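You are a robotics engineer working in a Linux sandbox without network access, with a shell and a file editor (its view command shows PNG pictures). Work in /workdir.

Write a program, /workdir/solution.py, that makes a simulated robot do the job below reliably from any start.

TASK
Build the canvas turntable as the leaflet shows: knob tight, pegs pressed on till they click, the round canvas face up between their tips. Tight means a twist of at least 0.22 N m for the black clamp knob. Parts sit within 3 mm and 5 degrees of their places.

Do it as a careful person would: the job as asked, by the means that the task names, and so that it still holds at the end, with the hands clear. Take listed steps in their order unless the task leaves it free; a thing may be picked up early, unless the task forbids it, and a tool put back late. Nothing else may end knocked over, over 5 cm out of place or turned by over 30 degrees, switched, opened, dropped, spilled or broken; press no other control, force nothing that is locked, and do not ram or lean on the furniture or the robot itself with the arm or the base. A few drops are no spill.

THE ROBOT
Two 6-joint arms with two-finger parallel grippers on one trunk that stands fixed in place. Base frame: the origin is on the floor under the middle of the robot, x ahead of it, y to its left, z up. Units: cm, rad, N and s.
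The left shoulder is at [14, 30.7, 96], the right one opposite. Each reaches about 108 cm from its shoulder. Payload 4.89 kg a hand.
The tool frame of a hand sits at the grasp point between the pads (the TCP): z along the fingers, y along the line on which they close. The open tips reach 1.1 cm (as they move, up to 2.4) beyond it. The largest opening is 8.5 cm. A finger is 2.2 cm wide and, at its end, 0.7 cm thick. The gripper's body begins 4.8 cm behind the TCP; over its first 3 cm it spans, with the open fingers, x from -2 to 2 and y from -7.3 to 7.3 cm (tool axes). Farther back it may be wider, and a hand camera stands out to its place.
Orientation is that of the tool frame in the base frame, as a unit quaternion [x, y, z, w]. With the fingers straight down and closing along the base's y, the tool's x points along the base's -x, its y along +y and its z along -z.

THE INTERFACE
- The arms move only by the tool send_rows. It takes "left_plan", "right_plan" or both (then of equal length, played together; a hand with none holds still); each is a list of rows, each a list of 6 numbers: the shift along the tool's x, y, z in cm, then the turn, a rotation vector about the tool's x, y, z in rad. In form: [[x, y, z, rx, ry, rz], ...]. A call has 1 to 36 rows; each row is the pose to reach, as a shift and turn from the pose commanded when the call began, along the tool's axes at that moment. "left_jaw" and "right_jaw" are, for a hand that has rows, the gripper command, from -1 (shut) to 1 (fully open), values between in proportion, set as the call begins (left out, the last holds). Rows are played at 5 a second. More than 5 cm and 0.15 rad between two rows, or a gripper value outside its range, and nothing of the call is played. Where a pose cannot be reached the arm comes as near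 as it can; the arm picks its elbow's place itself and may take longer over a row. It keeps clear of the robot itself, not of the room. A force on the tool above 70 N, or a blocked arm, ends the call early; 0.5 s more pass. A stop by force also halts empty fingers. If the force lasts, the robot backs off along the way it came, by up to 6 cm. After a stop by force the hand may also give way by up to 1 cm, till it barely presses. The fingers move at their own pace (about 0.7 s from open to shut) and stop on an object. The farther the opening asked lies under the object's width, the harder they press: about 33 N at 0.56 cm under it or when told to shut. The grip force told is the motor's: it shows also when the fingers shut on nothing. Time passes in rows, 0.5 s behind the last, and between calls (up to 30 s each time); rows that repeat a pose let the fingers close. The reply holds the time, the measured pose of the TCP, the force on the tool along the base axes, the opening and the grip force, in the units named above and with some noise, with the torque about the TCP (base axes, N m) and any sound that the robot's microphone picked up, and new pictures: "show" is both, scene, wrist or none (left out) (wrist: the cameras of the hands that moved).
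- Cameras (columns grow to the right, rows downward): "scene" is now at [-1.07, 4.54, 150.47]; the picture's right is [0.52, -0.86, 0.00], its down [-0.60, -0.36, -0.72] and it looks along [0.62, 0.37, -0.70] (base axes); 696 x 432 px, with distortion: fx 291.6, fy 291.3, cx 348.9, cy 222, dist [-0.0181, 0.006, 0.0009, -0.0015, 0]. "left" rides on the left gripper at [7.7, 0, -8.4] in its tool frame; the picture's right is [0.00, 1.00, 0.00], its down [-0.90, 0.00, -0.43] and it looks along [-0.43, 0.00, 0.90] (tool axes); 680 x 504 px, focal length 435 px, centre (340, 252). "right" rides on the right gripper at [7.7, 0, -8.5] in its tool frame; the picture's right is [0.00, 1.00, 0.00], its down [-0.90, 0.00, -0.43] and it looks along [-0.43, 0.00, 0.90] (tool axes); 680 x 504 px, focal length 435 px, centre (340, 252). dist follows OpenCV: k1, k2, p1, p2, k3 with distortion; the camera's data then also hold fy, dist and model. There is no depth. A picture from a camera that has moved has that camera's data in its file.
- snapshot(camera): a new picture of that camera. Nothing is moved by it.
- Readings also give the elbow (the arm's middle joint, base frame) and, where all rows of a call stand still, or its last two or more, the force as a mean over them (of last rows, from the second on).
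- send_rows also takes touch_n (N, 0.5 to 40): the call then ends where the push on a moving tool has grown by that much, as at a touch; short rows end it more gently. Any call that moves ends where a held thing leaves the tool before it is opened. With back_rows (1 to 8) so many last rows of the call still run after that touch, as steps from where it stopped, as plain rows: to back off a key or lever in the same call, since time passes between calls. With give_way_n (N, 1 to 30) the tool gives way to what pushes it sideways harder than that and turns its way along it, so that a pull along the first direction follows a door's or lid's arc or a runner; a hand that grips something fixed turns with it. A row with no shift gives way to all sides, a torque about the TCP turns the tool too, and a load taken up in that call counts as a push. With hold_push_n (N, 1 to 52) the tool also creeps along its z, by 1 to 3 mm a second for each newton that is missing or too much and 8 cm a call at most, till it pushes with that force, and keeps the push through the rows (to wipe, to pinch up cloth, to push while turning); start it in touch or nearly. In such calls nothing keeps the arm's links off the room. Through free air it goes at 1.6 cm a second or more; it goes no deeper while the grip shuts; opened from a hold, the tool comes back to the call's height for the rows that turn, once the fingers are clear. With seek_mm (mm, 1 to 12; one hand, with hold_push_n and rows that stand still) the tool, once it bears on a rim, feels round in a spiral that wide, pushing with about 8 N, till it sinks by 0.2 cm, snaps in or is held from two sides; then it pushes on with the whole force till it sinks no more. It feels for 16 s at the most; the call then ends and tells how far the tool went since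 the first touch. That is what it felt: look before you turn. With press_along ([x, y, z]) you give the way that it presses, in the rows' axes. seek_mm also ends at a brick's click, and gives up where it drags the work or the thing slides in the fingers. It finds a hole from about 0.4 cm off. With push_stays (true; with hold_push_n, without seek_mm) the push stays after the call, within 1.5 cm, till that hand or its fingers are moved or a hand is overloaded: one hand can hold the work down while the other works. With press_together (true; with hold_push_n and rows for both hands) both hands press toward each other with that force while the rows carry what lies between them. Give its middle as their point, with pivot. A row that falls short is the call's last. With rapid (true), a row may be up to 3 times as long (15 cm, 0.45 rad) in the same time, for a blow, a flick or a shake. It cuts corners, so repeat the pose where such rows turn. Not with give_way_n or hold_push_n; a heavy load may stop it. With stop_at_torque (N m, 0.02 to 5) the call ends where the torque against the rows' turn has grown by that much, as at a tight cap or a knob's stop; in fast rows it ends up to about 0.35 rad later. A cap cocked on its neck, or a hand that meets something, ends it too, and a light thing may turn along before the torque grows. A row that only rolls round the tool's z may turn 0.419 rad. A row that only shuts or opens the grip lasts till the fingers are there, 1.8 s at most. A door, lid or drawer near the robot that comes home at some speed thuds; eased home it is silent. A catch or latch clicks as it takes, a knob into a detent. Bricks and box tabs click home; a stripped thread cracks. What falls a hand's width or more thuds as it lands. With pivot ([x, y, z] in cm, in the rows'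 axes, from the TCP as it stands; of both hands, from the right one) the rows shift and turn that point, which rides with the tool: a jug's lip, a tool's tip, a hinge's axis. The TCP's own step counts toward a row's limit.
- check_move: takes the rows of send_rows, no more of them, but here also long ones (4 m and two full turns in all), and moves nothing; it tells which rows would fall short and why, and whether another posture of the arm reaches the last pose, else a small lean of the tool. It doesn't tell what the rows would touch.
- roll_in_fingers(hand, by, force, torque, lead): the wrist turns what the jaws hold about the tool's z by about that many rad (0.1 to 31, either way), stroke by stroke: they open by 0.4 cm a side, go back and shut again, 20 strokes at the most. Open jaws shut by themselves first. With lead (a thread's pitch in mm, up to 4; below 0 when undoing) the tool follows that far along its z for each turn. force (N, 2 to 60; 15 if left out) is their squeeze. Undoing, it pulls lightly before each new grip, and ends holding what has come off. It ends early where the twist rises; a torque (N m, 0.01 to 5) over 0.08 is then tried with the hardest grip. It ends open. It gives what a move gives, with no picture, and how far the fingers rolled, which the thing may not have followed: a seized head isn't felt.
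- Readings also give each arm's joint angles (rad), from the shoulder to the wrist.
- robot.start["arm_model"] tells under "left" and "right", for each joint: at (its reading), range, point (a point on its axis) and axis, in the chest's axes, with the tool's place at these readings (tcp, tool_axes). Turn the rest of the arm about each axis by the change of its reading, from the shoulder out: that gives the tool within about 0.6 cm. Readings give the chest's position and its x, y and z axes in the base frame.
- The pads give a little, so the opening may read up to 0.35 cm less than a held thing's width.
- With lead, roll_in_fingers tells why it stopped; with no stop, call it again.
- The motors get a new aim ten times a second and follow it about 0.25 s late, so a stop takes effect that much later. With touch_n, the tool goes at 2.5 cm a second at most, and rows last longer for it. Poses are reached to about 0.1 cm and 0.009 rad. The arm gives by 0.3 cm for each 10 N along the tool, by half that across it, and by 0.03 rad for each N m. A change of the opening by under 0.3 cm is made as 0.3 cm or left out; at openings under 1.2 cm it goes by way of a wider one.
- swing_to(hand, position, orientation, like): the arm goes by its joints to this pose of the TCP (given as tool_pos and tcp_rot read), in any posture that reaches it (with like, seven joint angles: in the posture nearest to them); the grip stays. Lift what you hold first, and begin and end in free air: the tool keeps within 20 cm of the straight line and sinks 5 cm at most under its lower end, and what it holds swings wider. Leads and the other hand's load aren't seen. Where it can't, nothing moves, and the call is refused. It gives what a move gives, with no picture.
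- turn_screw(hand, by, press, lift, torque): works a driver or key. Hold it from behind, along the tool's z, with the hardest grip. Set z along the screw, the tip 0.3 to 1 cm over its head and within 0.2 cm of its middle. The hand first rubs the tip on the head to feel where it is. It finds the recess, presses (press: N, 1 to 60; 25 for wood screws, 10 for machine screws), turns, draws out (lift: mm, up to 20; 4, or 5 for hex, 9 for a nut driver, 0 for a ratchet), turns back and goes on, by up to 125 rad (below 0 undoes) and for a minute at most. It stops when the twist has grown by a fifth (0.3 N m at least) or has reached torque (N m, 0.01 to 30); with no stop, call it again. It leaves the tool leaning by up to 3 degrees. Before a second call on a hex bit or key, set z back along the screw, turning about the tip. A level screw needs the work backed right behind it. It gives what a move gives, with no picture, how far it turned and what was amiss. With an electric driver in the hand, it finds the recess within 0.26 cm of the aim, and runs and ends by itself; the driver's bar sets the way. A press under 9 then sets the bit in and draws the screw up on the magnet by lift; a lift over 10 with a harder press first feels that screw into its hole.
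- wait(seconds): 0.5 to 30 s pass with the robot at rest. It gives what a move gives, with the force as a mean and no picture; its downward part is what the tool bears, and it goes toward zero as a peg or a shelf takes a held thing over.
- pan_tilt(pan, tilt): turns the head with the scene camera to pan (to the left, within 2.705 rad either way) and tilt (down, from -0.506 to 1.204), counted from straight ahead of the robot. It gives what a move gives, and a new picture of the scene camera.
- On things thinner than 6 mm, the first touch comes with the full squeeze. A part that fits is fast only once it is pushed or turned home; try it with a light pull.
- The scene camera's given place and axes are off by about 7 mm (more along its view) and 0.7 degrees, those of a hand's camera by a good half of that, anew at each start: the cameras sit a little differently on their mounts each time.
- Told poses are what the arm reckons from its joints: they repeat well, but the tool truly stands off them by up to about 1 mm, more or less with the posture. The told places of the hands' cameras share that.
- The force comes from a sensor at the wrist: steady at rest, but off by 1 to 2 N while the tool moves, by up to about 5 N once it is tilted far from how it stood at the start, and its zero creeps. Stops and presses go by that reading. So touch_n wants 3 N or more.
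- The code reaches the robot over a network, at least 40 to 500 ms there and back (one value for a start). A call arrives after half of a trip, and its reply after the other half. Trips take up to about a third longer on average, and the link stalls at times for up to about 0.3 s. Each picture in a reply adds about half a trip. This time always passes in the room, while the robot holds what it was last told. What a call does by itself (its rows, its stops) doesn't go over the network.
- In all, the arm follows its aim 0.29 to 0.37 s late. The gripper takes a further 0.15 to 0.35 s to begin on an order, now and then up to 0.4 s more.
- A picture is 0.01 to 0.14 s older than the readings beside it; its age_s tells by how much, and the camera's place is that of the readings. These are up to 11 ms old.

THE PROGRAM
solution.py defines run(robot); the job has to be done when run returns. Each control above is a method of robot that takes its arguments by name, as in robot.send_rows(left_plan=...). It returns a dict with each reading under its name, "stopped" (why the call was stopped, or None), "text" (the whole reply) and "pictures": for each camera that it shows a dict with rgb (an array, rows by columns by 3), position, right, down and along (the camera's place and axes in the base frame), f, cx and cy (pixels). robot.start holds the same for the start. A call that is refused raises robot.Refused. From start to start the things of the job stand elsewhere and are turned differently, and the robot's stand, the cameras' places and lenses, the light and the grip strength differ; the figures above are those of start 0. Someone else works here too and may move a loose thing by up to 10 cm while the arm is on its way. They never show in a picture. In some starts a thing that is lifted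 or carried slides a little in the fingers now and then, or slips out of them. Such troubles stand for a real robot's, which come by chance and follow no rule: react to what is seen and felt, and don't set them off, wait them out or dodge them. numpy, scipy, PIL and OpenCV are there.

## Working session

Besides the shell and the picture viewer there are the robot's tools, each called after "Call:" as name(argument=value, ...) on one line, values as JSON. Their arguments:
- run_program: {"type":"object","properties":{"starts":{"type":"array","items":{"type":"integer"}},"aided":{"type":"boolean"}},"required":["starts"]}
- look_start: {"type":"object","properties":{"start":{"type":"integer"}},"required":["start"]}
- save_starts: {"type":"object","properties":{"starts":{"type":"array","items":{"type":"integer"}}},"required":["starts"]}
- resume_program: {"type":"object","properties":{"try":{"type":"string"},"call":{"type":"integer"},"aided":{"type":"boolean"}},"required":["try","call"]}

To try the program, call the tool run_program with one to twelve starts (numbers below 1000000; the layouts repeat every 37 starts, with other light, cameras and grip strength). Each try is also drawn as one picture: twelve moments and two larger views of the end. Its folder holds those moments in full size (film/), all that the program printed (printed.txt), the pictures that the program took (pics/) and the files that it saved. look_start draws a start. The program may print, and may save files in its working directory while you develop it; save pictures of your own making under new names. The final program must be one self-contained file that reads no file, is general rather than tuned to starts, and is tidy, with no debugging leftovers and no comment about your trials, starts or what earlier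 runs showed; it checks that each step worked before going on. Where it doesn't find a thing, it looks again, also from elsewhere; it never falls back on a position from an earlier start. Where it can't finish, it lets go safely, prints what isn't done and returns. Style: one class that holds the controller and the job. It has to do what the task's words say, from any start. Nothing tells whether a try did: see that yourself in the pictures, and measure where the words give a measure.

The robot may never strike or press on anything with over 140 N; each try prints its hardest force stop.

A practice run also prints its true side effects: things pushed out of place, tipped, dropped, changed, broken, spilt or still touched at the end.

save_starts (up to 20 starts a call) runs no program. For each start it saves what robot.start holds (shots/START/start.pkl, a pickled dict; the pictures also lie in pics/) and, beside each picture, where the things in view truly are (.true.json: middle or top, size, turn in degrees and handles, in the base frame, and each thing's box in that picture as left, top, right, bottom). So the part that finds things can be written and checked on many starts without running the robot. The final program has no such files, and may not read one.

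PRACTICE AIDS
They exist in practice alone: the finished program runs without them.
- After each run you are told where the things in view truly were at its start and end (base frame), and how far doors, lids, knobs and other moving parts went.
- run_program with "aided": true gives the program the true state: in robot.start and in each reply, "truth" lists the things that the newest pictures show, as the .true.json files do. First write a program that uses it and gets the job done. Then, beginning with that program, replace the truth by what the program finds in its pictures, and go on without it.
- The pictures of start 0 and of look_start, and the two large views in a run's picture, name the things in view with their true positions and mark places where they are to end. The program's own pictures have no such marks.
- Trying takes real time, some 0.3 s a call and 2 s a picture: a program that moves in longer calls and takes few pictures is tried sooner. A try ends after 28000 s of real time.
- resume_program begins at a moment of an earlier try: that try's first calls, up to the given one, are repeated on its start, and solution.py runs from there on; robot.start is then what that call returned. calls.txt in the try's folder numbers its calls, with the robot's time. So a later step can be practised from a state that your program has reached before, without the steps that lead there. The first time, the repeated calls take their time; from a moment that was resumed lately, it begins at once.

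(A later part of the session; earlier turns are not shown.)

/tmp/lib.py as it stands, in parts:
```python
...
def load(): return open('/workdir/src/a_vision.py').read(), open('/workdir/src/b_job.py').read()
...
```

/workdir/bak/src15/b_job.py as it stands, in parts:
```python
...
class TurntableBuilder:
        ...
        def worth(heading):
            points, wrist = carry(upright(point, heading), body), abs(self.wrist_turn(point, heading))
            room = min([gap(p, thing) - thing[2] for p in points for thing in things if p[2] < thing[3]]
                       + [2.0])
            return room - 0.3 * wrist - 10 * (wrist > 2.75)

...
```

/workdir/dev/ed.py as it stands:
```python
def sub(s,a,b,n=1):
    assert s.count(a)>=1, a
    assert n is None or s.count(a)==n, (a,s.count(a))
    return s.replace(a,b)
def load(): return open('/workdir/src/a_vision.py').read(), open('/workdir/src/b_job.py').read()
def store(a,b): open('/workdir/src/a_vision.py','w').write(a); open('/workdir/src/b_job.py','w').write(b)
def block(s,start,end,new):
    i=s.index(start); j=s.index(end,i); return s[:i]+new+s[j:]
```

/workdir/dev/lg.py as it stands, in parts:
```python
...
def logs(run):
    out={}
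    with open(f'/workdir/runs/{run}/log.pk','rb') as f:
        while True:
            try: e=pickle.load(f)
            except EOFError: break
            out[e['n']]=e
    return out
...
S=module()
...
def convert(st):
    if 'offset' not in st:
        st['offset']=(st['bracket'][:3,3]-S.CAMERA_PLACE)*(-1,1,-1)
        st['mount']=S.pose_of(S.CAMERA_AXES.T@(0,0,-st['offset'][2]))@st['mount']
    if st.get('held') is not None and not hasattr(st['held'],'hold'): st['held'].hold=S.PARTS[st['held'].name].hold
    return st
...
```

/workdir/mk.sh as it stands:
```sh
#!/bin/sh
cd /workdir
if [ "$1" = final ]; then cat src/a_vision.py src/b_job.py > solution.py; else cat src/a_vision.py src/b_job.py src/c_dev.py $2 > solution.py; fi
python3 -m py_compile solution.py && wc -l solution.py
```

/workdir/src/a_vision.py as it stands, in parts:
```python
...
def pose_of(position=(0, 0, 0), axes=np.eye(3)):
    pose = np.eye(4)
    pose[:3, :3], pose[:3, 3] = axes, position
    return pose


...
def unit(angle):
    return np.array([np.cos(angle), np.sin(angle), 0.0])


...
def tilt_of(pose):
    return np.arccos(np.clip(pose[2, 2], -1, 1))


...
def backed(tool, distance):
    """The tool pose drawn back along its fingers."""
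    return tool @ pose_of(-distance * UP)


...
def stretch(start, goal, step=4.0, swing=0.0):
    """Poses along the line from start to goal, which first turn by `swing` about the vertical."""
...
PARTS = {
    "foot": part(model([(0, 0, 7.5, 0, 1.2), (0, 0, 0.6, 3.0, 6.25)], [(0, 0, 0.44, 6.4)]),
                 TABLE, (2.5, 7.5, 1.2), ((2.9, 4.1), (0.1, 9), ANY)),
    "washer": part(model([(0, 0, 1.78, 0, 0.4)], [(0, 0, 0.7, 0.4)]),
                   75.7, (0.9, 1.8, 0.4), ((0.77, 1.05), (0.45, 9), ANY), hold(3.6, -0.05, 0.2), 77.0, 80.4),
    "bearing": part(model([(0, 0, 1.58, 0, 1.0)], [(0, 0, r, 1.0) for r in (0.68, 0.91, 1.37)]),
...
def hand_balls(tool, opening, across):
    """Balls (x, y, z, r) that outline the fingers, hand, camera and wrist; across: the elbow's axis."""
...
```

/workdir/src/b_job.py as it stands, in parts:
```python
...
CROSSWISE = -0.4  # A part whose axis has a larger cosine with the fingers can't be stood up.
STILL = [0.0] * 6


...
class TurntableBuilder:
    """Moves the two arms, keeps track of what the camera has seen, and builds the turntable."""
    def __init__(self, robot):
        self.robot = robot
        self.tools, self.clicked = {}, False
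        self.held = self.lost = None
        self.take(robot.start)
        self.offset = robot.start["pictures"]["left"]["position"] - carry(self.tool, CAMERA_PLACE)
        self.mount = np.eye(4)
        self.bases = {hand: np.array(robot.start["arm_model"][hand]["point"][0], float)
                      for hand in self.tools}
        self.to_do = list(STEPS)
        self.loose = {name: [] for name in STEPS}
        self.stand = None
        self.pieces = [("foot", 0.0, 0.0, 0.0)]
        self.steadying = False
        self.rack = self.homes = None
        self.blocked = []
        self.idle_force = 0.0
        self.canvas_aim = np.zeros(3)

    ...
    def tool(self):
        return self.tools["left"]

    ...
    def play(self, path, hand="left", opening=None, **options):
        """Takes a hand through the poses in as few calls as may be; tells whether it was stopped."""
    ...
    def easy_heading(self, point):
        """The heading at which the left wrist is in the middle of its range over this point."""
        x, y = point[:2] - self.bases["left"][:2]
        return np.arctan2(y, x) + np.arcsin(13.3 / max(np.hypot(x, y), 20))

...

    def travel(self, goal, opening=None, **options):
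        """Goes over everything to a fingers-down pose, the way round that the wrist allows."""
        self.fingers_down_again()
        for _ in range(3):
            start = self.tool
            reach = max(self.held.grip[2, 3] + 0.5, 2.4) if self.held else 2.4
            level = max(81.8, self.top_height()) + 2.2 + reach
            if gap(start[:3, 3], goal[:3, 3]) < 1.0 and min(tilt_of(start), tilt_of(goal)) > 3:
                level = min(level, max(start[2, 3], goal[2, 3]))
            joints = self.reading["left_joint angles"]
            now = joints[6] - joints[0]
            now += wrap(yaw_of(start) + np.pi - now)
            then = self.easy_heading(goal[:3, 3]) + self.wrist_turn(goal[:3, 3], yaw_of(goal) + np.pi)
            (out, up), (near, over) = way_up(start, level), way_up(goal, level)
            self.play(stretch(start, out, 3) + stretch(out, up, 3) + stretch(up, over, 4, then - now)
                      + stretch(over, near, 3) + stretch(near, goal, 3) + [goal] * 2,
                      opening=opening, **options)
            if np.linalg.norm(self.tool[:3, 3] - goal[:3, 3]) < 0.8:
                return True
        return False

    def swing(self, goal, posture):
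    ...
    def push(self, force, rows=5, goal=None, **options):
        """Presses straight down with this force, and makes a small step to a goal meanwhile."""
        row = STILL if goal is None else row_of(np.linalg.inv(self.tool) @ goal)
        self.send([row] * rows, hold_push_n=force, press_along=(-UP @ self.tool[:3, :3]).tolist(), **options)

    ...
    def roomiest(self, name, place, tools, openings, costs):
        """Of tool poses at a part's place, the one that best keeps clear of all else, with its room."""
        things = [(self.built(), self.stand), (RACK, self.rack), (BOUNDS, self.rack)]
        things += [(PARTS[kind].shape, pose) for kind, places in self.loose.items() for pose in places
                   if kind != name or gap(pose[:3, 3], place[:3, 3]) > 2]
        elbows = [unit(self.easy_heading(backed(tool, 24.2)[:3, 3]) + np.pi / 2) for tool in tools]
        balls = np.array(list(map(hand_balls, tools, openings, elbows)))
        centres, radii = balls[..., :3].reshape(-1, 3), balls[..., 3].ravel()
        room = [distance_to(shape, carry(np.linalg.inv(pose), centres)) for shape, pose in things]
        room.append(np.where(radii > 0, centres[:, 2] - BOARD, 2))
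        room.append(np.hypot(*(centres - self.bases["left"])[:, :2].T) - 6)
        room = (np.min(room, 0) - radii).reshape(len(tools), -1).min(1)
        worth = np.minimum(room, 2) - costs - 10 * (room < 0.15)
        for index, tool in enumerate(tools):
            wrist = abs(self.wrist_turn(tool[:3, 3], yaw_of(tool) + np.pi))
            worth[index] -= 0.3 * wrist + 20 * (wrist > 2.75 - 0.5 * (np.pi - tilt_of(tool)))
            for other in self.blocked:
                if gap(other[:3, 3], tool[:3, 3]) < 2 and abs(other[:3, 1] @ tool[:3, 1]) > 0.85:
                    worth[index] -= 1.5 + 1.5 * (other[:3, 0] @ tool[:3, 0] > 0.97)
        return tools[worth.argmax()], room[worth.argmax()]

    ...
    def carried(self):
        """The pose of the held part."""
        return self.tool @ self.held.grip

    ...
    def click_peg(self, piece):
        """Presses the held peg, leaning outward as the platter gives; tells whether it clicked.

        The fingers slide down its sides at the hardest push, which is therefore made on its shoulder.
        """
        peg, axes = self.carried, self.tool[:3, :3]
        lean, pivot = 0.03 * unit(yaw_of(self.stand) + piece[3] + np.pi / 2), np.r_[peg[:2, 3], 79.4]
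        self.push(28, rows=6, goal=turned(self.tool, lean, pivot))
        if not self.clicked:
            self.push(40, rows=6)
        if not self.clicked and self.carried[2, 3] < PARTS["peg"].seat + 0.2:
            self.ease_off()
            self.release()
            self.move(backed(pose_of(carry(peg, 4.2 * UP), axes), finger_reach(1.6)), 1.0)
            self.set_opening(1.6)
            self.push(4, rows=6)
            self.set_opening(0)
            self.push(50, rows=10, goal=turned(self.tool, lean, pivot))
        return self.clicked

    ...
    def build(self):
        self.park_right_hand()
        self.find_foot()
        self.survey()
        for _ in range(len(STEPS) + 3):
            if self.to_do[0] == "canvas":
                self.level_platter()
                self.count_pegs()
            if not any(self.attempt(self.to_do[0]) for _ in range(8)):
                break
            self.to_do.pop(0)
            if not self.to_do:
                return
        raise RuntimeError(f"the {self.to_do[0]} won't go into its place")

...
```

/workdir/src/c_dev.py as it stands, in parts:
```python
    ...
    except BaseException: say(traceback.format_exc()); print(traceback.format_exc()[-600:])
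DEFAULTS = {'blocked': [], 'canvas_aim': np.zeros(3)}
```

```bash
cd /workdir/dev && cat > c25.py <<'E'
from lg import *
import pickle
st=pickle.load(open('/workdir/shots/0/start.pkl','rb'))
print(st['chest position'], st['arm_model']['left']['point'][:2], st['arm_model']['left']['range'])
def B(e):
    b=S.TurntableBuilder.__new__(S.TurntableBuilder); b.__dict__.update(convert(e['state'])); return b
def reach(b,tool):
    ac=S.unit(b.easy_heading(S.backed(tool,24.2)[:3,3])+np.pi/2)
    balls=S.hand_balls(tool,3,ac); sh=b.bases['left']+(0,0,96)
    return np.linalg.norm(balls[-2:,:3]-sh,axis=1)
L=logs('026_start57')
for n in (392,400,408,450,458,466,482,498,530,359,361,440,442):
    if n in L:
        e=L[n]; b=B(e); print(n,e['where'][:16],reach(b,b.tools['left']))
r=[]
for run in ('024_start60','024_start65','024_start67','025_start57'):
    for n,e in logs(run).items():
        b=B(e)
        if b.tools['left'][2,2]<-0.4: r.append((reach(b,b.tools['left'])[0],run,n,e['where'][:14]))
print(sorted(r)[-6:])
E
python3 c25.py; grep -m2 "out of reach" ../runs/026_start57/trace.txt | cut -c1-400
```

```text
[0.01, 0.0, 95.98] [[6.0, 42.0, 0.0], [13.99, 30.75, 0.0]] [[-2.96706, 2.96706], [-1.65806, 1.95477], [0.0, 0.0], [0.03491, 2.86234], [-1.15192, 4.76475], [-2.96706, 2.96706], [-3.05433, 3.05433]]
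392 look_at_turntabl [82.78 81.71]
400 look_at_turntabl [82.78 81.71]
408 look_at_turntabl [82.8  81.73]
450 look_at_turntabl [82.81 81.74]
458 look_at_turntabl [82.77 81.7 ]
466 look_at_turntabl [82.78 81.71]
482 look_at_turntabl [82.76 81.69]
498 look_at_turntabl [82.75 81.67]
530 look_at_turntabl [82.75 81.68]
361 add<attempt [59.06 57.54]
442 add<attempt [52.47 50.76]
[(np.float64(76.37987525524694), '024_start65', 5, 'overlook<surve'), (np.float64(78.63059794859021), '024_start60', 298, 'find<pick_canv'), (np.float64(78.86495038566542), '025_start57', 411, 'find<pick_canv'), (np.float64(79.18728821350203), '024_start60', 5, 'overlook<surve'), (np.float64(80.2425998207764), '024_start67', 412, 'find<pick_canv'), (np.float64(80.45118034436487), '024_start65', 305, 'find<pick_canv')]
#385 t936.4 travel<grasp<add n21 {'left_jaw': -0.11} l[79.15, 26.4, 85.39] F[-2.1, -0.3, -2.1] Mz-0.04 w3.83 j7 0.291 left hand out of reach, approached as far as the arm can: row 15 (row 15: joint 3 at its end (1 is at the shou
#386 t937.5 travel<grasp<add n20 {'left_jaw': -0.11} l[79.12, 26.4, 85.7] F[-1.9, -0.8, -3.0] Mz-0.04 w3.83 j7 0.291 left hand out of reach, approached as far as the arm can: row 1 (row 1: joint 3 at its end (1 is at the should
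```

```bash
cd /workdir && cat > dev/e33.py <<'E'
from ed import *
a,b=load()
b=sub(b,'''        self.bases = {hand: np.array(robot.start["arm_model"][hand]["point"][0], float)
                      for hand in self.tools}
''','''        self.bases = {hand: np.array(robot.start["arm_model"][hand]["point"][0], float)
                      for hand in self.tools}
        self.shoulder = self.bases["left"] + robot.start["chest position"]
''')
b=sub(b,'''    def travel(self, goal, opening=None, **options):''','''    def hand_at(self, tool, opening):
        return hand_balls(tool, opening, unit(self.easy_heading(backed(tool, 24.2)[:3, 3]) + np.pi / 2))

    def overreach(self, tool):
        """The level shift by which a tool pose lies beyond the left arm's reach."""
        x, y, z = self.hand_at(tool, 0)[-1, :3] - self.shoulder
        return max(np.hypot(x, y) - np.sqrt(ARM_SPAN ** 2 - z ** 2), 0) * unit(np.arctan2(y, x))

    def travel(self, goal, opening=None, **options):''')
b=sub(b,'''            self.play(stretch(start, out, 3) + stretch(out, up, 3) + stretch(up, over, 4, then - now)
                      + stretch(over, near, 3) + stretch(near, goal, 3) + [goal] * 2,
                      opening=opening, **options)
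            if np.linalg.norm(self.tool[:3, 3] - goal[:3, 3]) < 0.8:
                return True
        return False
''','''            path = (stretch(start, out, 3) + stretch(out, up, 3) + stretch(up, over, 4, then - now)
                    + stretch(over, near, 3) + stretch(near, goal, 3) + [goal] * 2)
            path = [pose_of(-self.overreach(pose)) @ pose for pose in path]
            self.play(path, opening=opening, **options)
            if np.linalg.norm(self.tool[:3, 3] - path[-1][:3, 3]) < 0.8:
                break
        return np.linalg.norm(self.tool[:3, 3] - goal[:3, 3]) < 0.8
''')
b=sub(b,'''        elbows = [unit(self.easy_heading(backed(tool, 24.2)[:3, 3]) + np.pi / 2) for tool in tools]
        balls = np.array(list(map(hand_balls, tools, openings, elbows)))
''','''        balls = np.array(list(map(self.hand_at, tools, openings)))
''')
b=sub(b,'''            worth[index] -= 0.3 * wrist + 20 * (wrist > 2.75 - 0.5 * (np.pi - tilt_of(tool)))
''','''            worth[index] -= 0.3 * wrist + 20 * (wrist > 2.75 - 0.5 * (np.pi - tilt_of(tool)))
            worth[index] -= 20 * self.overreach(backed(tool, 3.5)).any()
''')
b=sub(b,'''STILL = [0.0] * 6
''','''ARM_SPAN = 80.5
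STILL = [0.0] * 6
''')
b=sub(b,'''        if not self.clicked:
            self.push(40, rows=6)
        if not self.clicked and self.carried[2, 3] < PARTS["peg"].seat + 0.2:
''','''        if self.clicked or self.carried[2, 3] > PARTS["peg"].seat + 0.2:
            return self.clicked
        self.push(40, rows=6)
        if not self.clicked:
''')
b=sub(b,'''        The fingers slide down its sides at the hardest push, which is therefore made on its shoulder.
''','''        One that stays high has missed its stud.  The fingers slide down a peg's sides at the hardest
        push, which is therefore made on its shoulder.
''')
b=sub(b,"for _ in range(8)):\n                break","for _ in range(12)):\n                break")
store(a,b)
E
cd dev && python3 e33.py && cd .. && sed -i "s/^DEFAULTS = {/DEFAULTS = {'shoulder': np.array([6.0, 42.0, 96.0]), /" src/c_dev.py && cat > dev/c26.py <<'E'
from lg import *
import pickle
for k in (0,5,17,30):
    st=pickle.load(open(f'/workdir/shots/{k}/start.pkl','rb')); print(st['chest position'], st['arm_model']['left']['point'][:2])
def B(e):
    b=S.TurntableBuilder.__new__(S.TurntableBuilder); b.__dict__.update(convert(e['state'])); b.shoulder=b.bases['left']+(0,0,96); return b
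L=logs('026_start57')
for n in (392,450,530,361):
    b=B(L[n]); print(n,b.overreach(b.tool), b.bases)
E
cd dev; python3 c26.py
```

```text
[0.01, 0.0, 95.98] [[6.0, 42.0, 0.0], [13.99, 30.75, 0.0]]
[0.02, 0.0, 95.99] [[6.0, 42.0, 0.0], [12.3, 29.72, 0.0]]
[-0.0, 0.01, 95.99] [[6.0, 42.0, 0.0], [13.1, 30.16, 0.0]]
[0.0, -0.01, 96.0] [[6.0, 42.0, 0.0], [19.22, 38.05, 0.0]]
392 [ 1.23 -0.07  0.  ] {'left': array([ 6., 42.,  0.]), 'right': array([  6., -42.,   0.])}
450 [ 1.25 -0.02  0.  ] {'left': array([ 6., 42.,  0.]), 'right': array([  6., -42.,   0.])}
530 [1.2  0.01 0.  ] {'left': array([ 6., 42.,  0.]), 'right': array([  6., -42.,   0.])}
361 [0. 0. 0.] {'left': array([ 6., 42.,  0.]), 'right': array([  6., -42.,   0.])}
```

```bash
cd /workdir && ./mk.sh final && wc -l solution.py src/*.py && cat src/b_job.py
```

```text
1700 solution.py
  1700 solution.py
   605 src/a_vision.py
  1095 src/b_job.py
    82 src/c_dev.py
  3482 total


def camera_mount(views):
    """The camera's true pose as seen from its told one, from several views of the laid-out arms."""
    marks = np.array([[x, y, 0.8] for x in (-2.5, 4.0) for y in (-0.8, 0.8)])
    rest, mount, error = PARTS["arm"].rest, np.eye(4), np.inf
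    for _ in range(2):
        arms, sightings = [], []
        for view in views:
            view.camera = view.told @ mount
            for _, pose in detect(view, "arm", rest):
                same = [i for i, arm in enumerate(arms) if gap(arm[:3, 3], pose[:3, 3]) < 1.6
                        and abs(wrap(yaw_of(arm) - yaw_of(pose))) < 0.1]
                if not same:
                    arms.append(pose)
                sightings.append((view, (same or [len(arms) - 1])[0],
                                  project(view, carry(pose, marks))))
        if len(sightings) < len(arms) + len(views):
            break

        def misses(values):
            terms = [values[:3] / 2, values[3:6] / 0.035]
            for view, index, pixels in sightings:
                view.camera = view.told @ nudged(np.eye(4), values[:6])
                x, y, yaw = values[6 + 3 * index:9 + 3 * index]
                terms.append((project(view, carry(upright((x, y, rest), yaw), marks)) - pixels).ravel())
            return np.concatenate(terms)

        guess = np.r_[np.zeros(6), np.ravel([(*arm[:2, 3], yaw_of(arm)) for arm in arms])]
        solved = least_squares(misses, guess, loss="soft_l1", f_scale=0.4, x_scale="jac")
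        mount, error = nudged(np.eye(4), solved.x[:6]), np.median(np.abs(solved.fun[6:]))
    return mount, error


# --------------------------------------------------------------------------------------------- job

STEPS = ("washer", "bearing", "platter") + 4 * ("arm",) + ("ring", "knob") + 4 * ("peg",) + ("canvas",)
KNOB_TWIST, KNOB_HEIGHT, THREAD_PITCH = 0.34, 83.2, 0.125
CROSSWISE = -0.4  # A part whose axis has a larger cosine with the fingers can't be stood up.
ARM_SPAN = 80.5
STILL = [0.0] * 6


def hold_for(name, pose, axes):
    """How fingers with these axes hold a part: as usual, or a peg that lies by its two ends."""
    return PEG_ENDS if name == "peg" and abs(axes[:, 1] @ pose[:3, 2]) > 0.7 else PARTS[name].hold


def middle_of(name, pose):
    return carry(pose, PARTS[name].hold.middle * UP)


def row_of(step):
    rotation = Rotation.from_matrix(step[:3, :3]).as_rotvec()
    return np.r_[step[:3, 3], rotation * (np.linalg.norm(rotation) > 1e-4)]


class TurntableBuilder:
    """Moves the two arms, keeps track of what the camera has seen, and builds the turntable."""

    def __init__(self, robot):
        self.robot = robot
        self.tools, self.clicked = {}, False
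        self.held = self.lost = None
        self.take(robot.start)
        self.offset = robot.start["pictures"]["left"]["position"] - carry(self.tool, CAMERA_PLACE)
        self.mount = np.eye(4)
        self.bases = {hand: np.array(robot.start["arm_model"][hand]["point"][0], float)
                      for hand in self.tools}
        self.shoulder = self.bases["left"] + robot.start["chest position"]
        self.to_do = list(STEPS)
        self.loose = {name: [] for name in STEPS}
        self.stand = None
        self.pieces = [("foot", 0.0, 0.0, 0.0)]
        self.steadying = False
        self.rack = self.homes = None
        self.blocked = []
        self.idle_force = 0.0
        self.canvas_aim = np.zeros(3)

    # Moving

    @property
    def tool(self):
        return self.tools["left"]

    def take(self, reply):
        """Notes the readings of a reply; interrupts the work if they show that a part is lost."""
        self.reading = reply
        self.clicked |= any(line.startswith("heard") and ("snap" in line or "click" in line)
                            for line in reply["text"].splitlines())
        for hand in ("left", "right"):
            self.tools[hand] = pose_of(reply[hand + "_tool_pos"],
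                                       Rotation.from_quat(reply[hand + "_tcp_rot"]).as_matrix())
        if self.held and (reply["left_opening"] < max(self.held.hold.width - 0.6, 0.12)
                          or "left the tool" in str(reply.get("stopped"))):
            name, self.lost, self.held = self.held.name, self.tool @ self.held.grip, None
            raise InterruptedError(f"The {name} slipped from the fingers.")

    def send(self, rows, hand="left", opening=None, **options):
        """Plays rows; tells whether the call was stopped."""
        options[hand + "_plan"] = [[float(value) for value in row] for row in rows]
        if opening is not None:
            options[hand + "_jaw"] = float(np.clip(opening / 4.25 - 1, -1, 1))
        self.take(self.robot.send_rows(**options))
        return bool(self.reading["stopped"])

    def play(self, path, hand="left", opening=None, **options):
        """Takes a hand through the poses in as few calls as may be; tells whether it was stopped."""
        while path:
            back, rows = np.linalg.inv(self.tools[hand]), []
            while path and len(rows) < 36 and (not rows or np.linalg.norm(rows[-1][3:]) < 2.9):
                rows.append(row_of(back @ path[0]))
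                path = path[1:]
            if self.send(rows, hand, opening, **options):
                return True
        return False

    def move(self, goal, step=4.0, hand="left", opening=None, **options):
        """A straight move that comes to rest at its goal; tells whether it was stopped."""
        path = stretch(self.tools[hand], goal, step) + [goal] * 2
        return self.play(path, hand, opening, **options)

    def set_opening(self, opening, hand="left"):
        self.send([STILL], hand, opening)

    def easy_heading(self, point):
        """The heading at which the left wrist is in the middle of its range over this point."""
        x, y = point[:2] - self.bases["left"][:2]
        return np.arctan2(y, x) + np.arcsin(13.3 / max(np.hypot(x, y), 20))

    def wrist_turn(self, point, heading):
        return wrap(heading - self.easy_heading(point))

    def hand_at(self, tool, opening):
        return hand_balls(tool, opening, unit(self.easy_heading(backed(tool, 24.2)[:3, 3]) + np.pi / 2))

    def overreach(self, tool):
        """The level shift by which a tool pose lies beyond the left arm's reach."""
        x, y, z = self.hand_at(tool, 0)[-1, :3] - self.shoulder
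        return max(np.hypot(x, y) - np.sqrt(ARM_SPAN ** 2 - z ** 2), 0) * unit(np.arctan2(y, x))

    def travel(self, goal, opening=None, **options):
        """Goes over everything to a fingers-down pose, the way round that the wrist allows."""
        self.fingers_down_again()
        for _ in range(3):
            start = self.tool
            reach = max(self.held.grip[2, 3] + 0.5, 2.4) if self.held else 2.4
            level = max(81.8, self.top_height()) + 2.2 + reach
            if gap(start[:3, 3], goal[:3, 3]) < 1.0 and min(tilt_of(start), tilt_of(goal)) > 3:
                level = min(level, max(start[2, 3], goal[2, 3]))
            joints = self.reading["left_joint angles"]
            now = joints[6] - joints[0]
            now += wrap(yaw_of(start) + np.pi - now)
            then = self.easy_heading(goal[:3, 3]) + self.wrist_turn(goal[:3, 3], yaw_of(goal) + np.pi)
            (out, up), (near, over) = way_up(start, level), way_up(goal, level)
            path = (stretch(start, out, 3) + stretch(out, up, 3) + stretch(up, over, 4, then - now)
                    + stretch(over, near, 3) + stretch(near, goal, 3) + [goal] * 2)
            path = [pose_of(-self.overreach(pose)) @ pose for pose in path]
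            self.play(path, opening=opening, **options)
            if np.linalg.norm(self.tool[:3, 3] - path[-1][:3, 3]) < 0.8:
                break
        return np.linalg.norm(self.tool[:3, 3] - goal[:3, 3]) < 0.8

    def swing(self, goal, posture):
        self.take(self.robot.swing_to(
            hand="left", position=goal[:3, 3].tolist(), like=posture,
            orientation=Rotation.from_matrix(goal[:3, :3]).as_quat().tolist()))

    def push(self, force, rows=5, goal=None, **options):
        """Presses straight down with this force, and makes a small step to a goal meanwhile."""
        row = STILL if goal is None else row_of(np.linalg.inv(self.tool) @ goal)
        self.send([row] * rows, hold_push_n=force, press_along=(-UP @ self.tool[:3, :3]).tolist(), **options)

    def ease_off(self):
        """Takes away the push that the arm's spring still holds."""
        for _ in range(4):
            force = self.reading["left_ft_force"][2] - self.idle_force
            if force < 2.5:
                break
            self.play([raised(self.tool, 0.032 * force)] * 3)

    def park_right_hand(self):
        goal = pose_of(self.bases["right"] + (36, 20, 108), fingers_down(0))
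        self.move(goal, hand="right")

    # Seeing

    def look(self):
        picture = self.robot.snapshot(camera="left")["pictures"]["left"]
        view = view_of(picture, self.offset, self.mount, self.reading["left_opening"])
        self.tools["left"] = view.tool
        return view

    def built(self, pieces=None):
        """The model of the turntable so far, in the frame of its stand."""
        return joined(*((PARTS[name].shape, *place) for name, *place in pieces or self.pieces))

    def has(self, name):
        return sum(piece[0] == name for piece in self.pieces)

    def top_height(self):
        return TABLE + max(post[4] for post in self.built().posts) + (1.0 if self.has("peg") else 0.2)

    def in_work_zone(self, pose):
        """Whether this lies beside or before the foot, and not toward the leaflet behind it."""
        foot = self.stand[:3, 3]
        outward = unit(np.arctan2(foot[1], foot[0]))
        return (pose[:3, 3] - foot) @ outward < 19 and gap(pose[:3, 3], foot) < 56

    def missing(self, name):
        return len(self.loose[name]) < self.to_do.count(name)

    def record(self, view, wanted=None):
        """Brings the places of the loose parts up to date with a picture."""
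        before = list(view.blockers)
        for name in set(self.to_do):
            part = PARTS[name]
            if wanted and name != wanted and part.face[1] > 5:
                continue
            view.blockers = before + [(self.built(), self.stand)]
            if self.rack is not None and name != "canvas":
                view.blockers += [(RACK, self.rack)]
                view.blockers += [(PARTS["canvas"].shape, pose) for pose in self.loose["canvas"]]
            heights = {part.rest, BOARD, TABLE} if name == wanted else {part.rest}
            found = sorted((entry for height in heights for entry in detect(view, name, height)),
                           key=lambda entry: -entry[0])
            circle = np.array([(part.face[1] + 3 * (name == "arm")) * unit(angle) + part.face[2] * UP
                               for angle in np.arange(0, 6.28, 0.4)])
            unseen = [pose for pose in self.loose[name] if not in_sight(view, carry(pose, circle)).all()]
            self.loose[name] = []
            self.note(name, [pose for _, pose in found] + unseen)
            if name == wanted and self.missing(name):
                self.note(name, self.askew(view, name)[:1])
        view.blockers = before

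    def askew(self, view, name):
        """Poses of a part of this kind that isn't yet known and doesn't lie as it was laid out."""
        known = [(kind, pose) for kind, places in self.loose.items() for pose in places]
        known += [(piece[0], self.place_of(piece)) for piece in self.pieces if piece[0] == name]
        known = [(PARTS[kind].shape, pose) for kind, pose in known if PARTS[kind].face[1] < 5]
        return [pose for pose in detect_askew(view, name, known) if self.in_work_zone(pose)]

    def note(self, name, poses):
        for pose in poses:
            if self.in_work_zone(pose) and all(gap(pose[:3, 3], other[:3, 3]) > 2.1
                                               for other in self.loose[name]):
                self.loose[name].append(pose)

    def forget(self, name, pose):
        self.loose[name] = [other for other in self.loose[name] if gap(other[:3, 3], pose[:3, 3]) > 2]

    def overlook(self, point):
        """A picture from high above a point of the table."""
        heading = np.arctan2(point[1], point[0])
        self.travel(viewpoint(np.r_[point[:2], TABLE], heading, 46, 5, -0.2), opening=8.5)
        return self.look()

    def spots_round(self, point):
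        """Spots over the table, beside a point and before it, as the robot sees it."""
        outward = np.arctan2(point[1], point[0])
        return [point + ahead * unit(outward) + aside * unit(outward + np.pi / 2) for ahead, aside in
                ((-2, -22), (-2, 24), (0, 0), (-14, 0), (-12, -36), (-12, 36), (8, 14), (6, -12))]

    def find_foot(self):
        """Looks for the foot where the head faces the table, and round there."""
        scene = self.robot.start["pictures"]["scene"]
        eye, along = np.asarray(scene["position"]), np.asarray(scene["along"])
        aim = eye + along * (TABLE - eye[2]) / along[2]
        aim[:2] *= min(1, 80 / np.hypot(*aim[:2]))
        for spot in [aim] + self.spots_round(aim):
            found = detect(self.overlook(spot), "foot", TABLE)
            if found:
                self.stand = upright(np.r_[found[0][1][:2, 3], TABLE])
                return
        raise RuntimeError("the foot isn't to be seen")

    def survey(self):
        """Finds all parts from above, and calibrates the camera on the arms."""
        views = []
        for spot in self.spots_round(self.stand[:3, 3]):
            views.append(self.overlook(spot))
            self.record(views[-1])
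            if all(len(places) >= STEPS.count(name) for name, places in self.loose.items()):
                break
        if len(self.loose["arm"]) < 2 or not self.loose["peg"] or not self.loose["canvas"]:
            raise RuntimeError("the parts aren't to be seen")
        self.calibrate()
        for view in views:
            view.camera = view.told @ self.mount
            self.record(view)
        pegs = np.median([pose[:3, 3] for pose in self.loose["peg"]], 0)
        canvas = self.loose["canvas"][0][:3, 3]
        self.rack = upright(np.r_[canvas[:2], TABLE], np.arctan2(*(canvas - pegs)[1::-1]))
        self.homes = {name: list(places) for name, places in self.loose.items()}

    def calibrate(self):
        middle = np.median([pose[:3, 3] for pose in self.loose["arm"]], 0)
        for attempt in range(2):
            views = []
            for swing, height, aside in ((0, 30, -9), (1.3, 32, 0), (2.5, 21, 0), (0.2, 17, 0),
                                         (-1.3, 24, 0), (-2.5, 30, -9)):
                heading = self.easy_heading(middle) + swing - 0.2 * attempt
                point = middle + aside * unit(heading + np.pi / 2)
< truncated lines 312-780 >
...ach(0))
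            self.travel(raised(top, 1), opening=0)
            self.move(raised(top, -0.8), 0.2, touch_n=force)
            self.move(raised(top, 2), 1.0)
            self.set_opening(3.8)

    def release(self):
        span, self.held = self.held.hold.span if self.held else 2.5, None
        self.set_opening(span)

    def seated(self, piece):
        """Looks whether the part lies in its place on the turntable, from a second side if need be."""
        name, before, others = piece[0], self.stand, self.built()
        self.pieces.append(piece)
        point = carry(self.stand, 0.5 * piece[2] * unit(piece[3]))
        point[2] = 81.2 if self.has("platter") else 78.4
        lean = 0.1 if name == "peg" else 0.0
        for aside, height in ((0, 22), (0.6, 26)):
            self.travel(viewpoint(point, self.gap_heading() + aside, height, 5))
            view = self.look()
            if self.follow(view) or self.follow(view, wide=True):
                view.blockers.append((others, self.stand))
                seat = self.place_of(piece)
                pose = sweep(view, PARTS[name].shape, seat, [0.1, 0.1, 0, lean, lean, 0])
                pose, support = fit(view, PARTS[name].shape, pose, [0.2, 0.2, 0.2, 0.03, 0.03, 0.02])
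                if (support > 0.45 and gap(pose[:3, 3], seat[:3, 3]) < 0.3 and tilt_of(pose) < 0.07 + lean
                        and abs(pose[2, 3] - seat[2, 3]) < 0.5 and face_colour(view, name, pose) > 0.3):
                    return True
            self.stand = before
        self.lost = self.place_of(self.pieces.pop())
        return False

    def add(self, name):
        """Fetches a part and puts it on; tells whether it is in its place."""
        if not self.grasp(name):
            return False
        piece, self.clicked = self.next_piece(name), False
        threaded = self.on_pin(piece)
        if not threaded:
            self.move(backed(self.tool, 4), 1.0)
            if not self.measure_grip(self.look()) or self.held.grip[2, 2] > -0.92:
                self.set_down()
                return False
            if name == "platter":
                x, y, _ = self.stand[:3, 3] - self.bases["right"]
                self.stand = upright(self.stand[:3, 3], np.arctan2(y, x) - ROWS[0])
        for _ in range(4):
            if ((threaded or self.thread(piece)) and self.work_down(name)
                    and (name != "peg" or self.click_peg(piece) or threaded)):
                break
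            self.ease_off()
            if not self.held:
                self.release()
                self.lost = self.tool
                return False
            self.move(raised(self.tool, 3), 1.0)
            threaded = False
        else:
            self.set_down()
            return False
        self.ease_off()
        if name == "platter":
            self.stand = upright(self.stand[:3, 3], yaw_of(self.stand) + wrap(
                yaw_of(self.carried) - yaw_of(self.stand), np.pi / 2))
        self.release()
        if name == "knob":
            self.tighten()
            piece = (name, KNOB_HEIGHT - TABLE, 0.0, 0.0)
        return self.seated(piece)

    # The knob

    def steady_platter(self):
        """Sets the right hand's fingers loosely on both sides of the arm that points toward it."""
        x, y, _ = self.stand[:3, 3] - self.bases["right"]
        heading = np.arctan2(y, x) + wrap(yaw_of(self.stand) + ROWS[0] - np.arctan2(y, x), np.pi / 2)
        axes = fingers_down(heading, 0.9)
        tips = np.r_[self.stand[:2, 3], 81.25] - 8.4 * unit(heading)
        goal = pose_of(tips - 2.35 * axes[:, 2], axes)
        self.steadying = True
        self.move(pose_of(goal[:3, 3] - 16 * unit(heading) + 14 * UP, axes), hand="right", opening=5.0)
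        self.move(raised(goal, 3), 2.5, hand="right")
        self.move(goal, 0.5, hand="right", touch_n=5)
        if self.tools["right"][2, 3] > goal[2, 3] + 0.45:
            raise RuntimeError("the right hand can't get at the platter")
        self.set_opening(2.6, "right")

    def free_platter(self):
        if self.steadying:
            self.set_opening(5.0, "right")
            tool = self.tools["right"]
            back = -14 * unit(yaw_of(tool) + np.pi) + 14 * UP
            away = pose_of(tool[:3, 3] + back, tool[:3, :3])
            self.play(stretch(tool, raised(tool, 3), 1.5) + stretch(raised(tool, 3), away), "right")
            self.park_right_hand()
            self.steadying = False

    def roll(self, angle, step, lead=0.0, **options):
        """Turns the tool about its own axis, following a thread; tells whether it was stopped."""
        count = int(np.ceil(abs(angle) / step))
        angles = angle * np.arange(1, count + 1) / count
        return self.send([[0, 0, lead * a / (2 * np.pi), 0, 0, a] for a in angles], **options)

    def turn_left_over(self):
        """How far the left wrist can still turn clockwise."""
        return self.reading["left_joint angles"][6] + 2.8

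    def regrip_knob(self):
        self.set_opening(5.4)
        self.roll(self.turn_left_over() - 5.6, 0.39)
        self.set_opening(0)

    def tighten(self):
        """Screws the knob down, stroke by stroke, until the wrist feels the twist."""
        knob, axis = PARTS["knob"], self.stand[:3, 3]
        height = knob.seat + knob.hold.tips + finger_reach(knob.hold.width)
        self.move(pose_of(np.r_[axis[:2], height], fingers_down(self.gap_heading())), 1.0)
        self.steady_platter()
        self.regrip_knob()
        self.push(5, rows=3)
        for _ in range(14):
            if self.roll(self.turn_left_over(), 0.3, THREAD_PITCH, stop_at_torque=0.15):
                break
            self.regrip_knob()
        else:
            raise RuntimeError("the knob turns without getting tight")
        twist = 0.0
        for _ in range(25):
            if self.turn_left_over() < 0.15:
                self.regrip_knob()
            angle = np.clip(KNOB_TWIST - twist, 0.04, 0.14)
            self.send([[0, 0, 0, 0, 0, angle * share] for share in (0.3, 0.6, 1, 1, 1)])
            twist = self.reading["left_moment"][2]
            if twist > KNOB_TWIST:
                break
        else:
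            raise RuntimeError("the knob doesn't get tight")
        self.set_opening(5.6)
        self.move(raised(self.tool, 5), 2.0)
        self.free_platter()

    # The canvas

    @staticmethod
    def sideways(heading, dip=0.0):
        """Tool axes with one finger above the other, the camera on the right."""
        return fingers_down(heading, np.pi / 2 - dip) @ turn(-np.pi / 2 * UP)

    def canvas_grip(self, middle):
        """The canvas's pose in the tool, flat between the pads, with its middle about here."""
        return pose_of((middle[0], 0.8, middle[2]), self.sideways(0).T)

    def fingers_down_again(self):
        """Draws a level hand back, lifts it and swings it into its usual posture."""
        if abs(self.tool[2, 1]) > 0.8:
            back = backed(self.tool, 4.6)
            high = pose_of(np.r_[back[:2, 3], 99.0], self.sideways(np.arctan2(*back[1::-1, 2]), 0.4))
            self.play(stretch(self.tool, back, 1.0) + stretch(back, high, 2.0) + [high])
            point = np.r_[self.stand[:2, 3], 103.0]
            self.swing(pose_of(point, fingers_down(self.easy_heading(point))),
                       [-0.35, 0.1, 0, 1.8, 1.9, 1.57, 0])

    def canvas_heading(self):
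        """A heading through a gap between two pegs that keeps the wrist away from the trunk."""
        x, y, _ = self.stand[:3, 3] - self.bases["left"]
        wanted = np.arctan2(y, x) + 0.45
        off = wrap(yaw_of(self.stand) - wanted, np.pi / 2)
        return wanted + off - np.clip(off, -0.22, 0.22)

    def canvas_offset(self):
        """Measures from above where the pegs stand, and how far the canvas lies off their middle."""
        canvas = PARTS["canvas"]
        pegs = self.built([piece for piece in self.pieces if piece[0] in ("arm", "peg")])
        for aside in (0, 0.6):
            seat = upright(np.r_[self.stand[:2, 3], canvas.seat])
            self.travel(viewpoint(seat[:3, 3], self.gap_heading() + aside, 32, 3, -0.2), opening=8.5)
            view = self.look()
            view.blockers.append((model([(0, 0, 8.05, -12, 1.6)]), seat))
            stand = sweep(view, pegs, best_turn(view, pegs, self.stand), [0.3, 0.3, 0, 0, 0, 0.05])
            stand, support = fit(view, pegs, stand, [1, 1, 0, 0, 0, 0.1])
            if support > 0.45:
                self.stand, view.blockers[-1] = stand, (pegs, stand)
                pose = sweep(view, canvas.shape, seat, [0.8, 0.8, 0, 0, 0, 0])
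                pose, _ = fit(view, canvas.shape, pose, [1, 1, 0, 0, 0, 0])
                if match(view, canvas.shape, pose) > 0.15 and face_colour(view, "canvas", pose) > 0.4:
                    return (pose[:3, 3] - stand[:3, 3]) * (1, 1, 0)
        return np.full(3, np.inf)

    def pick_canvas(self):
        """Takes the canvas by its faces, from its rack or off the pegs; tells whether it is held."""
        canvas, pose = PARTS["canvas"], self.find("canvas")
        if extent(canvas.shape, pose)[1][2] < canvas.rest:
            raise RuntimeError("the canvas lies flat, where no finger gets under it")
        heading, dip = yaw_of(self.rack) - 0.09, 0.31
        if gap(pose[:3, 3], self.stand[:3, 3]) < 10:
            self.canvas_offset()
            heading, dip = self.canvas_heading(), 0.1
        slope = turn(np.cross(UP, pose[:3, 2]))
        ahead, left = slope @ unit(heading), slope @ unit(heading + np.pi / 2)
        bite = carry(pose, 0.8 * UP) - 6.25 * ahead + 0.5 * left
        goal = backed(pose_of(bite, slope @ self.sideways(heading, max(dip + ahead[2], 0))), 0.75)
        before = pose_of(-4.8 * ahead) @ goal
        start = np.r_[62.0, bite[1], 104.0]
        self.travel(pose_of(start, fingers_down(self.easy_heading(start))), opening=3.6)
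        self.swing(pose_of(np.r_[before[:2, 3], 99.0], self.sideways(heading, 0.31)),
                   [0.15, 0.7, 0, 1.6, 0.5, -2.3, -1.35])
        self.move(raised(before, 3))
        self.move(before, 0.6, touch_n=6)
        view = self.look()
        seen = sweep(view, canvas.shape, pose, [0.5, 0.5, 0.2, 0, 0, 0])
        seen, support = fit(view, canvas.shape, seen, [0.2, 0.2, 0.1, 0.01, 0.01, 0])
        if support < 0.3 or self.move(goal, 0.5, touch_n=6):
            return False
        self.set_opening(0)
        self.held = SimpleNamespace(name="canvas", grip=self.canvas_grip((0.5, 0, 6.8)), hold=canvas.hold)
        self.loose["canvas"] = []
        self.move(backed(pose_of(bite + 3.5 * UP, self.sideways(heading)), 0.75), 0.4)
        return True

    def land_canvas(self, spot):
        """Lowers the held canvas to a spot till it touches; gives how high it stays above it."""
        goal = self.holding(upright(spot, self.canvas_heading()))
        self.play([raised(self.tool, max(goal[2, 3] + 1.5 - self.tool[2, 3], 0))])
        self.move(raised(goal, 1.5), 0.5)
        self.play([raised(goal, height) for height in np.arange(1.4, -0.6, -0.12)], touch_n=3)
        return self.carried[2, 3] - spot[2]

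    def lay_canvas(self):
        """Lowers the held canvas between the tips of the pegs, feeling round if it lands on one."""
        pegs = self.built([piece for piece in self.pieces if piece[0] in ("ring", "knob", "peg")])
        self.move(raised(self.tool, 96 - self.tool[2, 3]), 1.5)
        for height in (8.0, 3.5, 1.8):
            above = np.r_[self.stand[:2, 3], PARTS["canvas"].seat + height]
            self.move(self.holding(upright(above, self.canvas_heading())), 2.5)
            view = self.look()
            self.measure_grip(view)
            stand = sweep(view, pegs, best_turn(view, pegs, self.stand) if height > 5 else self.stand,
                          [0.3, 0.3, 0.2, 0, 0, 0.03])
            stand, support = fit(view, pegs, stand, [1, 1, 0.3, 0, 0, 0.05])
            if support > 0.4:
                self.stand = upright(np.r_[stand[:2, 3], TABLE], yaw_of(stand))
        seat = np.r_[self.stand[:2, 3], PARTS["canvas"].seat] + self.canvas_aim
        spots = [seat] + [seat + radius * unit(yaw_of(self.stand) + angle) for radius in (0.3, 0.6)
                          for angle in np.pi / 4 * np.array([0, 4, 2, 6, 1, 5, 3, 7])]
        heights = []
        for spot in spots:
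            heights.append(self.land_canvas(spot))
            if heights[-1] < 0.55:
                break
        else:
            spot = spots[np.argmin(heights)]
            self.land_canvas(spot)
        for _ in range(4):
            error = (spot - self.carried[:3, 3]) * (1, 1, 0)
            if np.linalg.norm(error) < 0.05:
                break
            self.play([pose_of(error) @ self.tool] * 2)
        self.release()
        self.fingers_down_again()

    def add_canvas(self):
        """Fetches the canvas and lays it on the pegs; tells whether it is in its place."""
        if not self.pick_canvas():
            return False
        self.lay_canvas()
        offset = self.canvas_offset()
        if np.linalg.norm(offset) < 0.23:
            return True
        if np.linalg.norm(offset) < 0.6:
            self.canvas_aim -= 0.7 * offset
        self.lost = self.stand
        return False

    # The whole job

    def attempt(self, name):
        """One try at the next part; after a mishap it looks how the turntable stands now."""
        try:
            if self.add_canvas() if name == "canvas" else self.add(name):
                return True
        except (InterruptedError, LookupError) as mishap:
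            print(mishap)
        if name != "canvas":
            with suppress(RuntimeError):
                self.look_at_turntable(self.gap_heading())
        return False

    def build(self):
        self.park_right_hand()
        self.find_foot()
        self.survey()
        for _ in range(len(STEPS) + 3):
            if self.to_do[0] == "canvas":
                self.level_platter()
                self.count_pegs()
            if not any(self.attempt(self.to_do[0]) for _ in range(12)):
                break
            self.to_do.pop(0)
            if not self.to_do:
                return
        raise RuntimeError(f"the {self.to_do[0]} won't go into its place")

    def let_go(self):
        """Leaves both hands empty and clear of the work."""
        with suppress(InterruptedError):
            if self.held and self.held.name == "canvas":
                self.lay_canvas()
            elif self.held:
                self.set_down()
        self.fingers_down_again()
        self.set_opening(max(self.reading["left_opening"], 5.6))
        self.move(backed(self.tool, 6))
        self.free_platter()


def run(robot):
    builder = TurntableBuilder(robot)
    try:
        builder.build()
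        print("The turntable is built.")
    except (RuntimeError, robot.Refused) as trouble:
        print(f"Stopped: {trouble}. Not done: {', '.join(builder.to_do)}.")
        builder.let_go()
```

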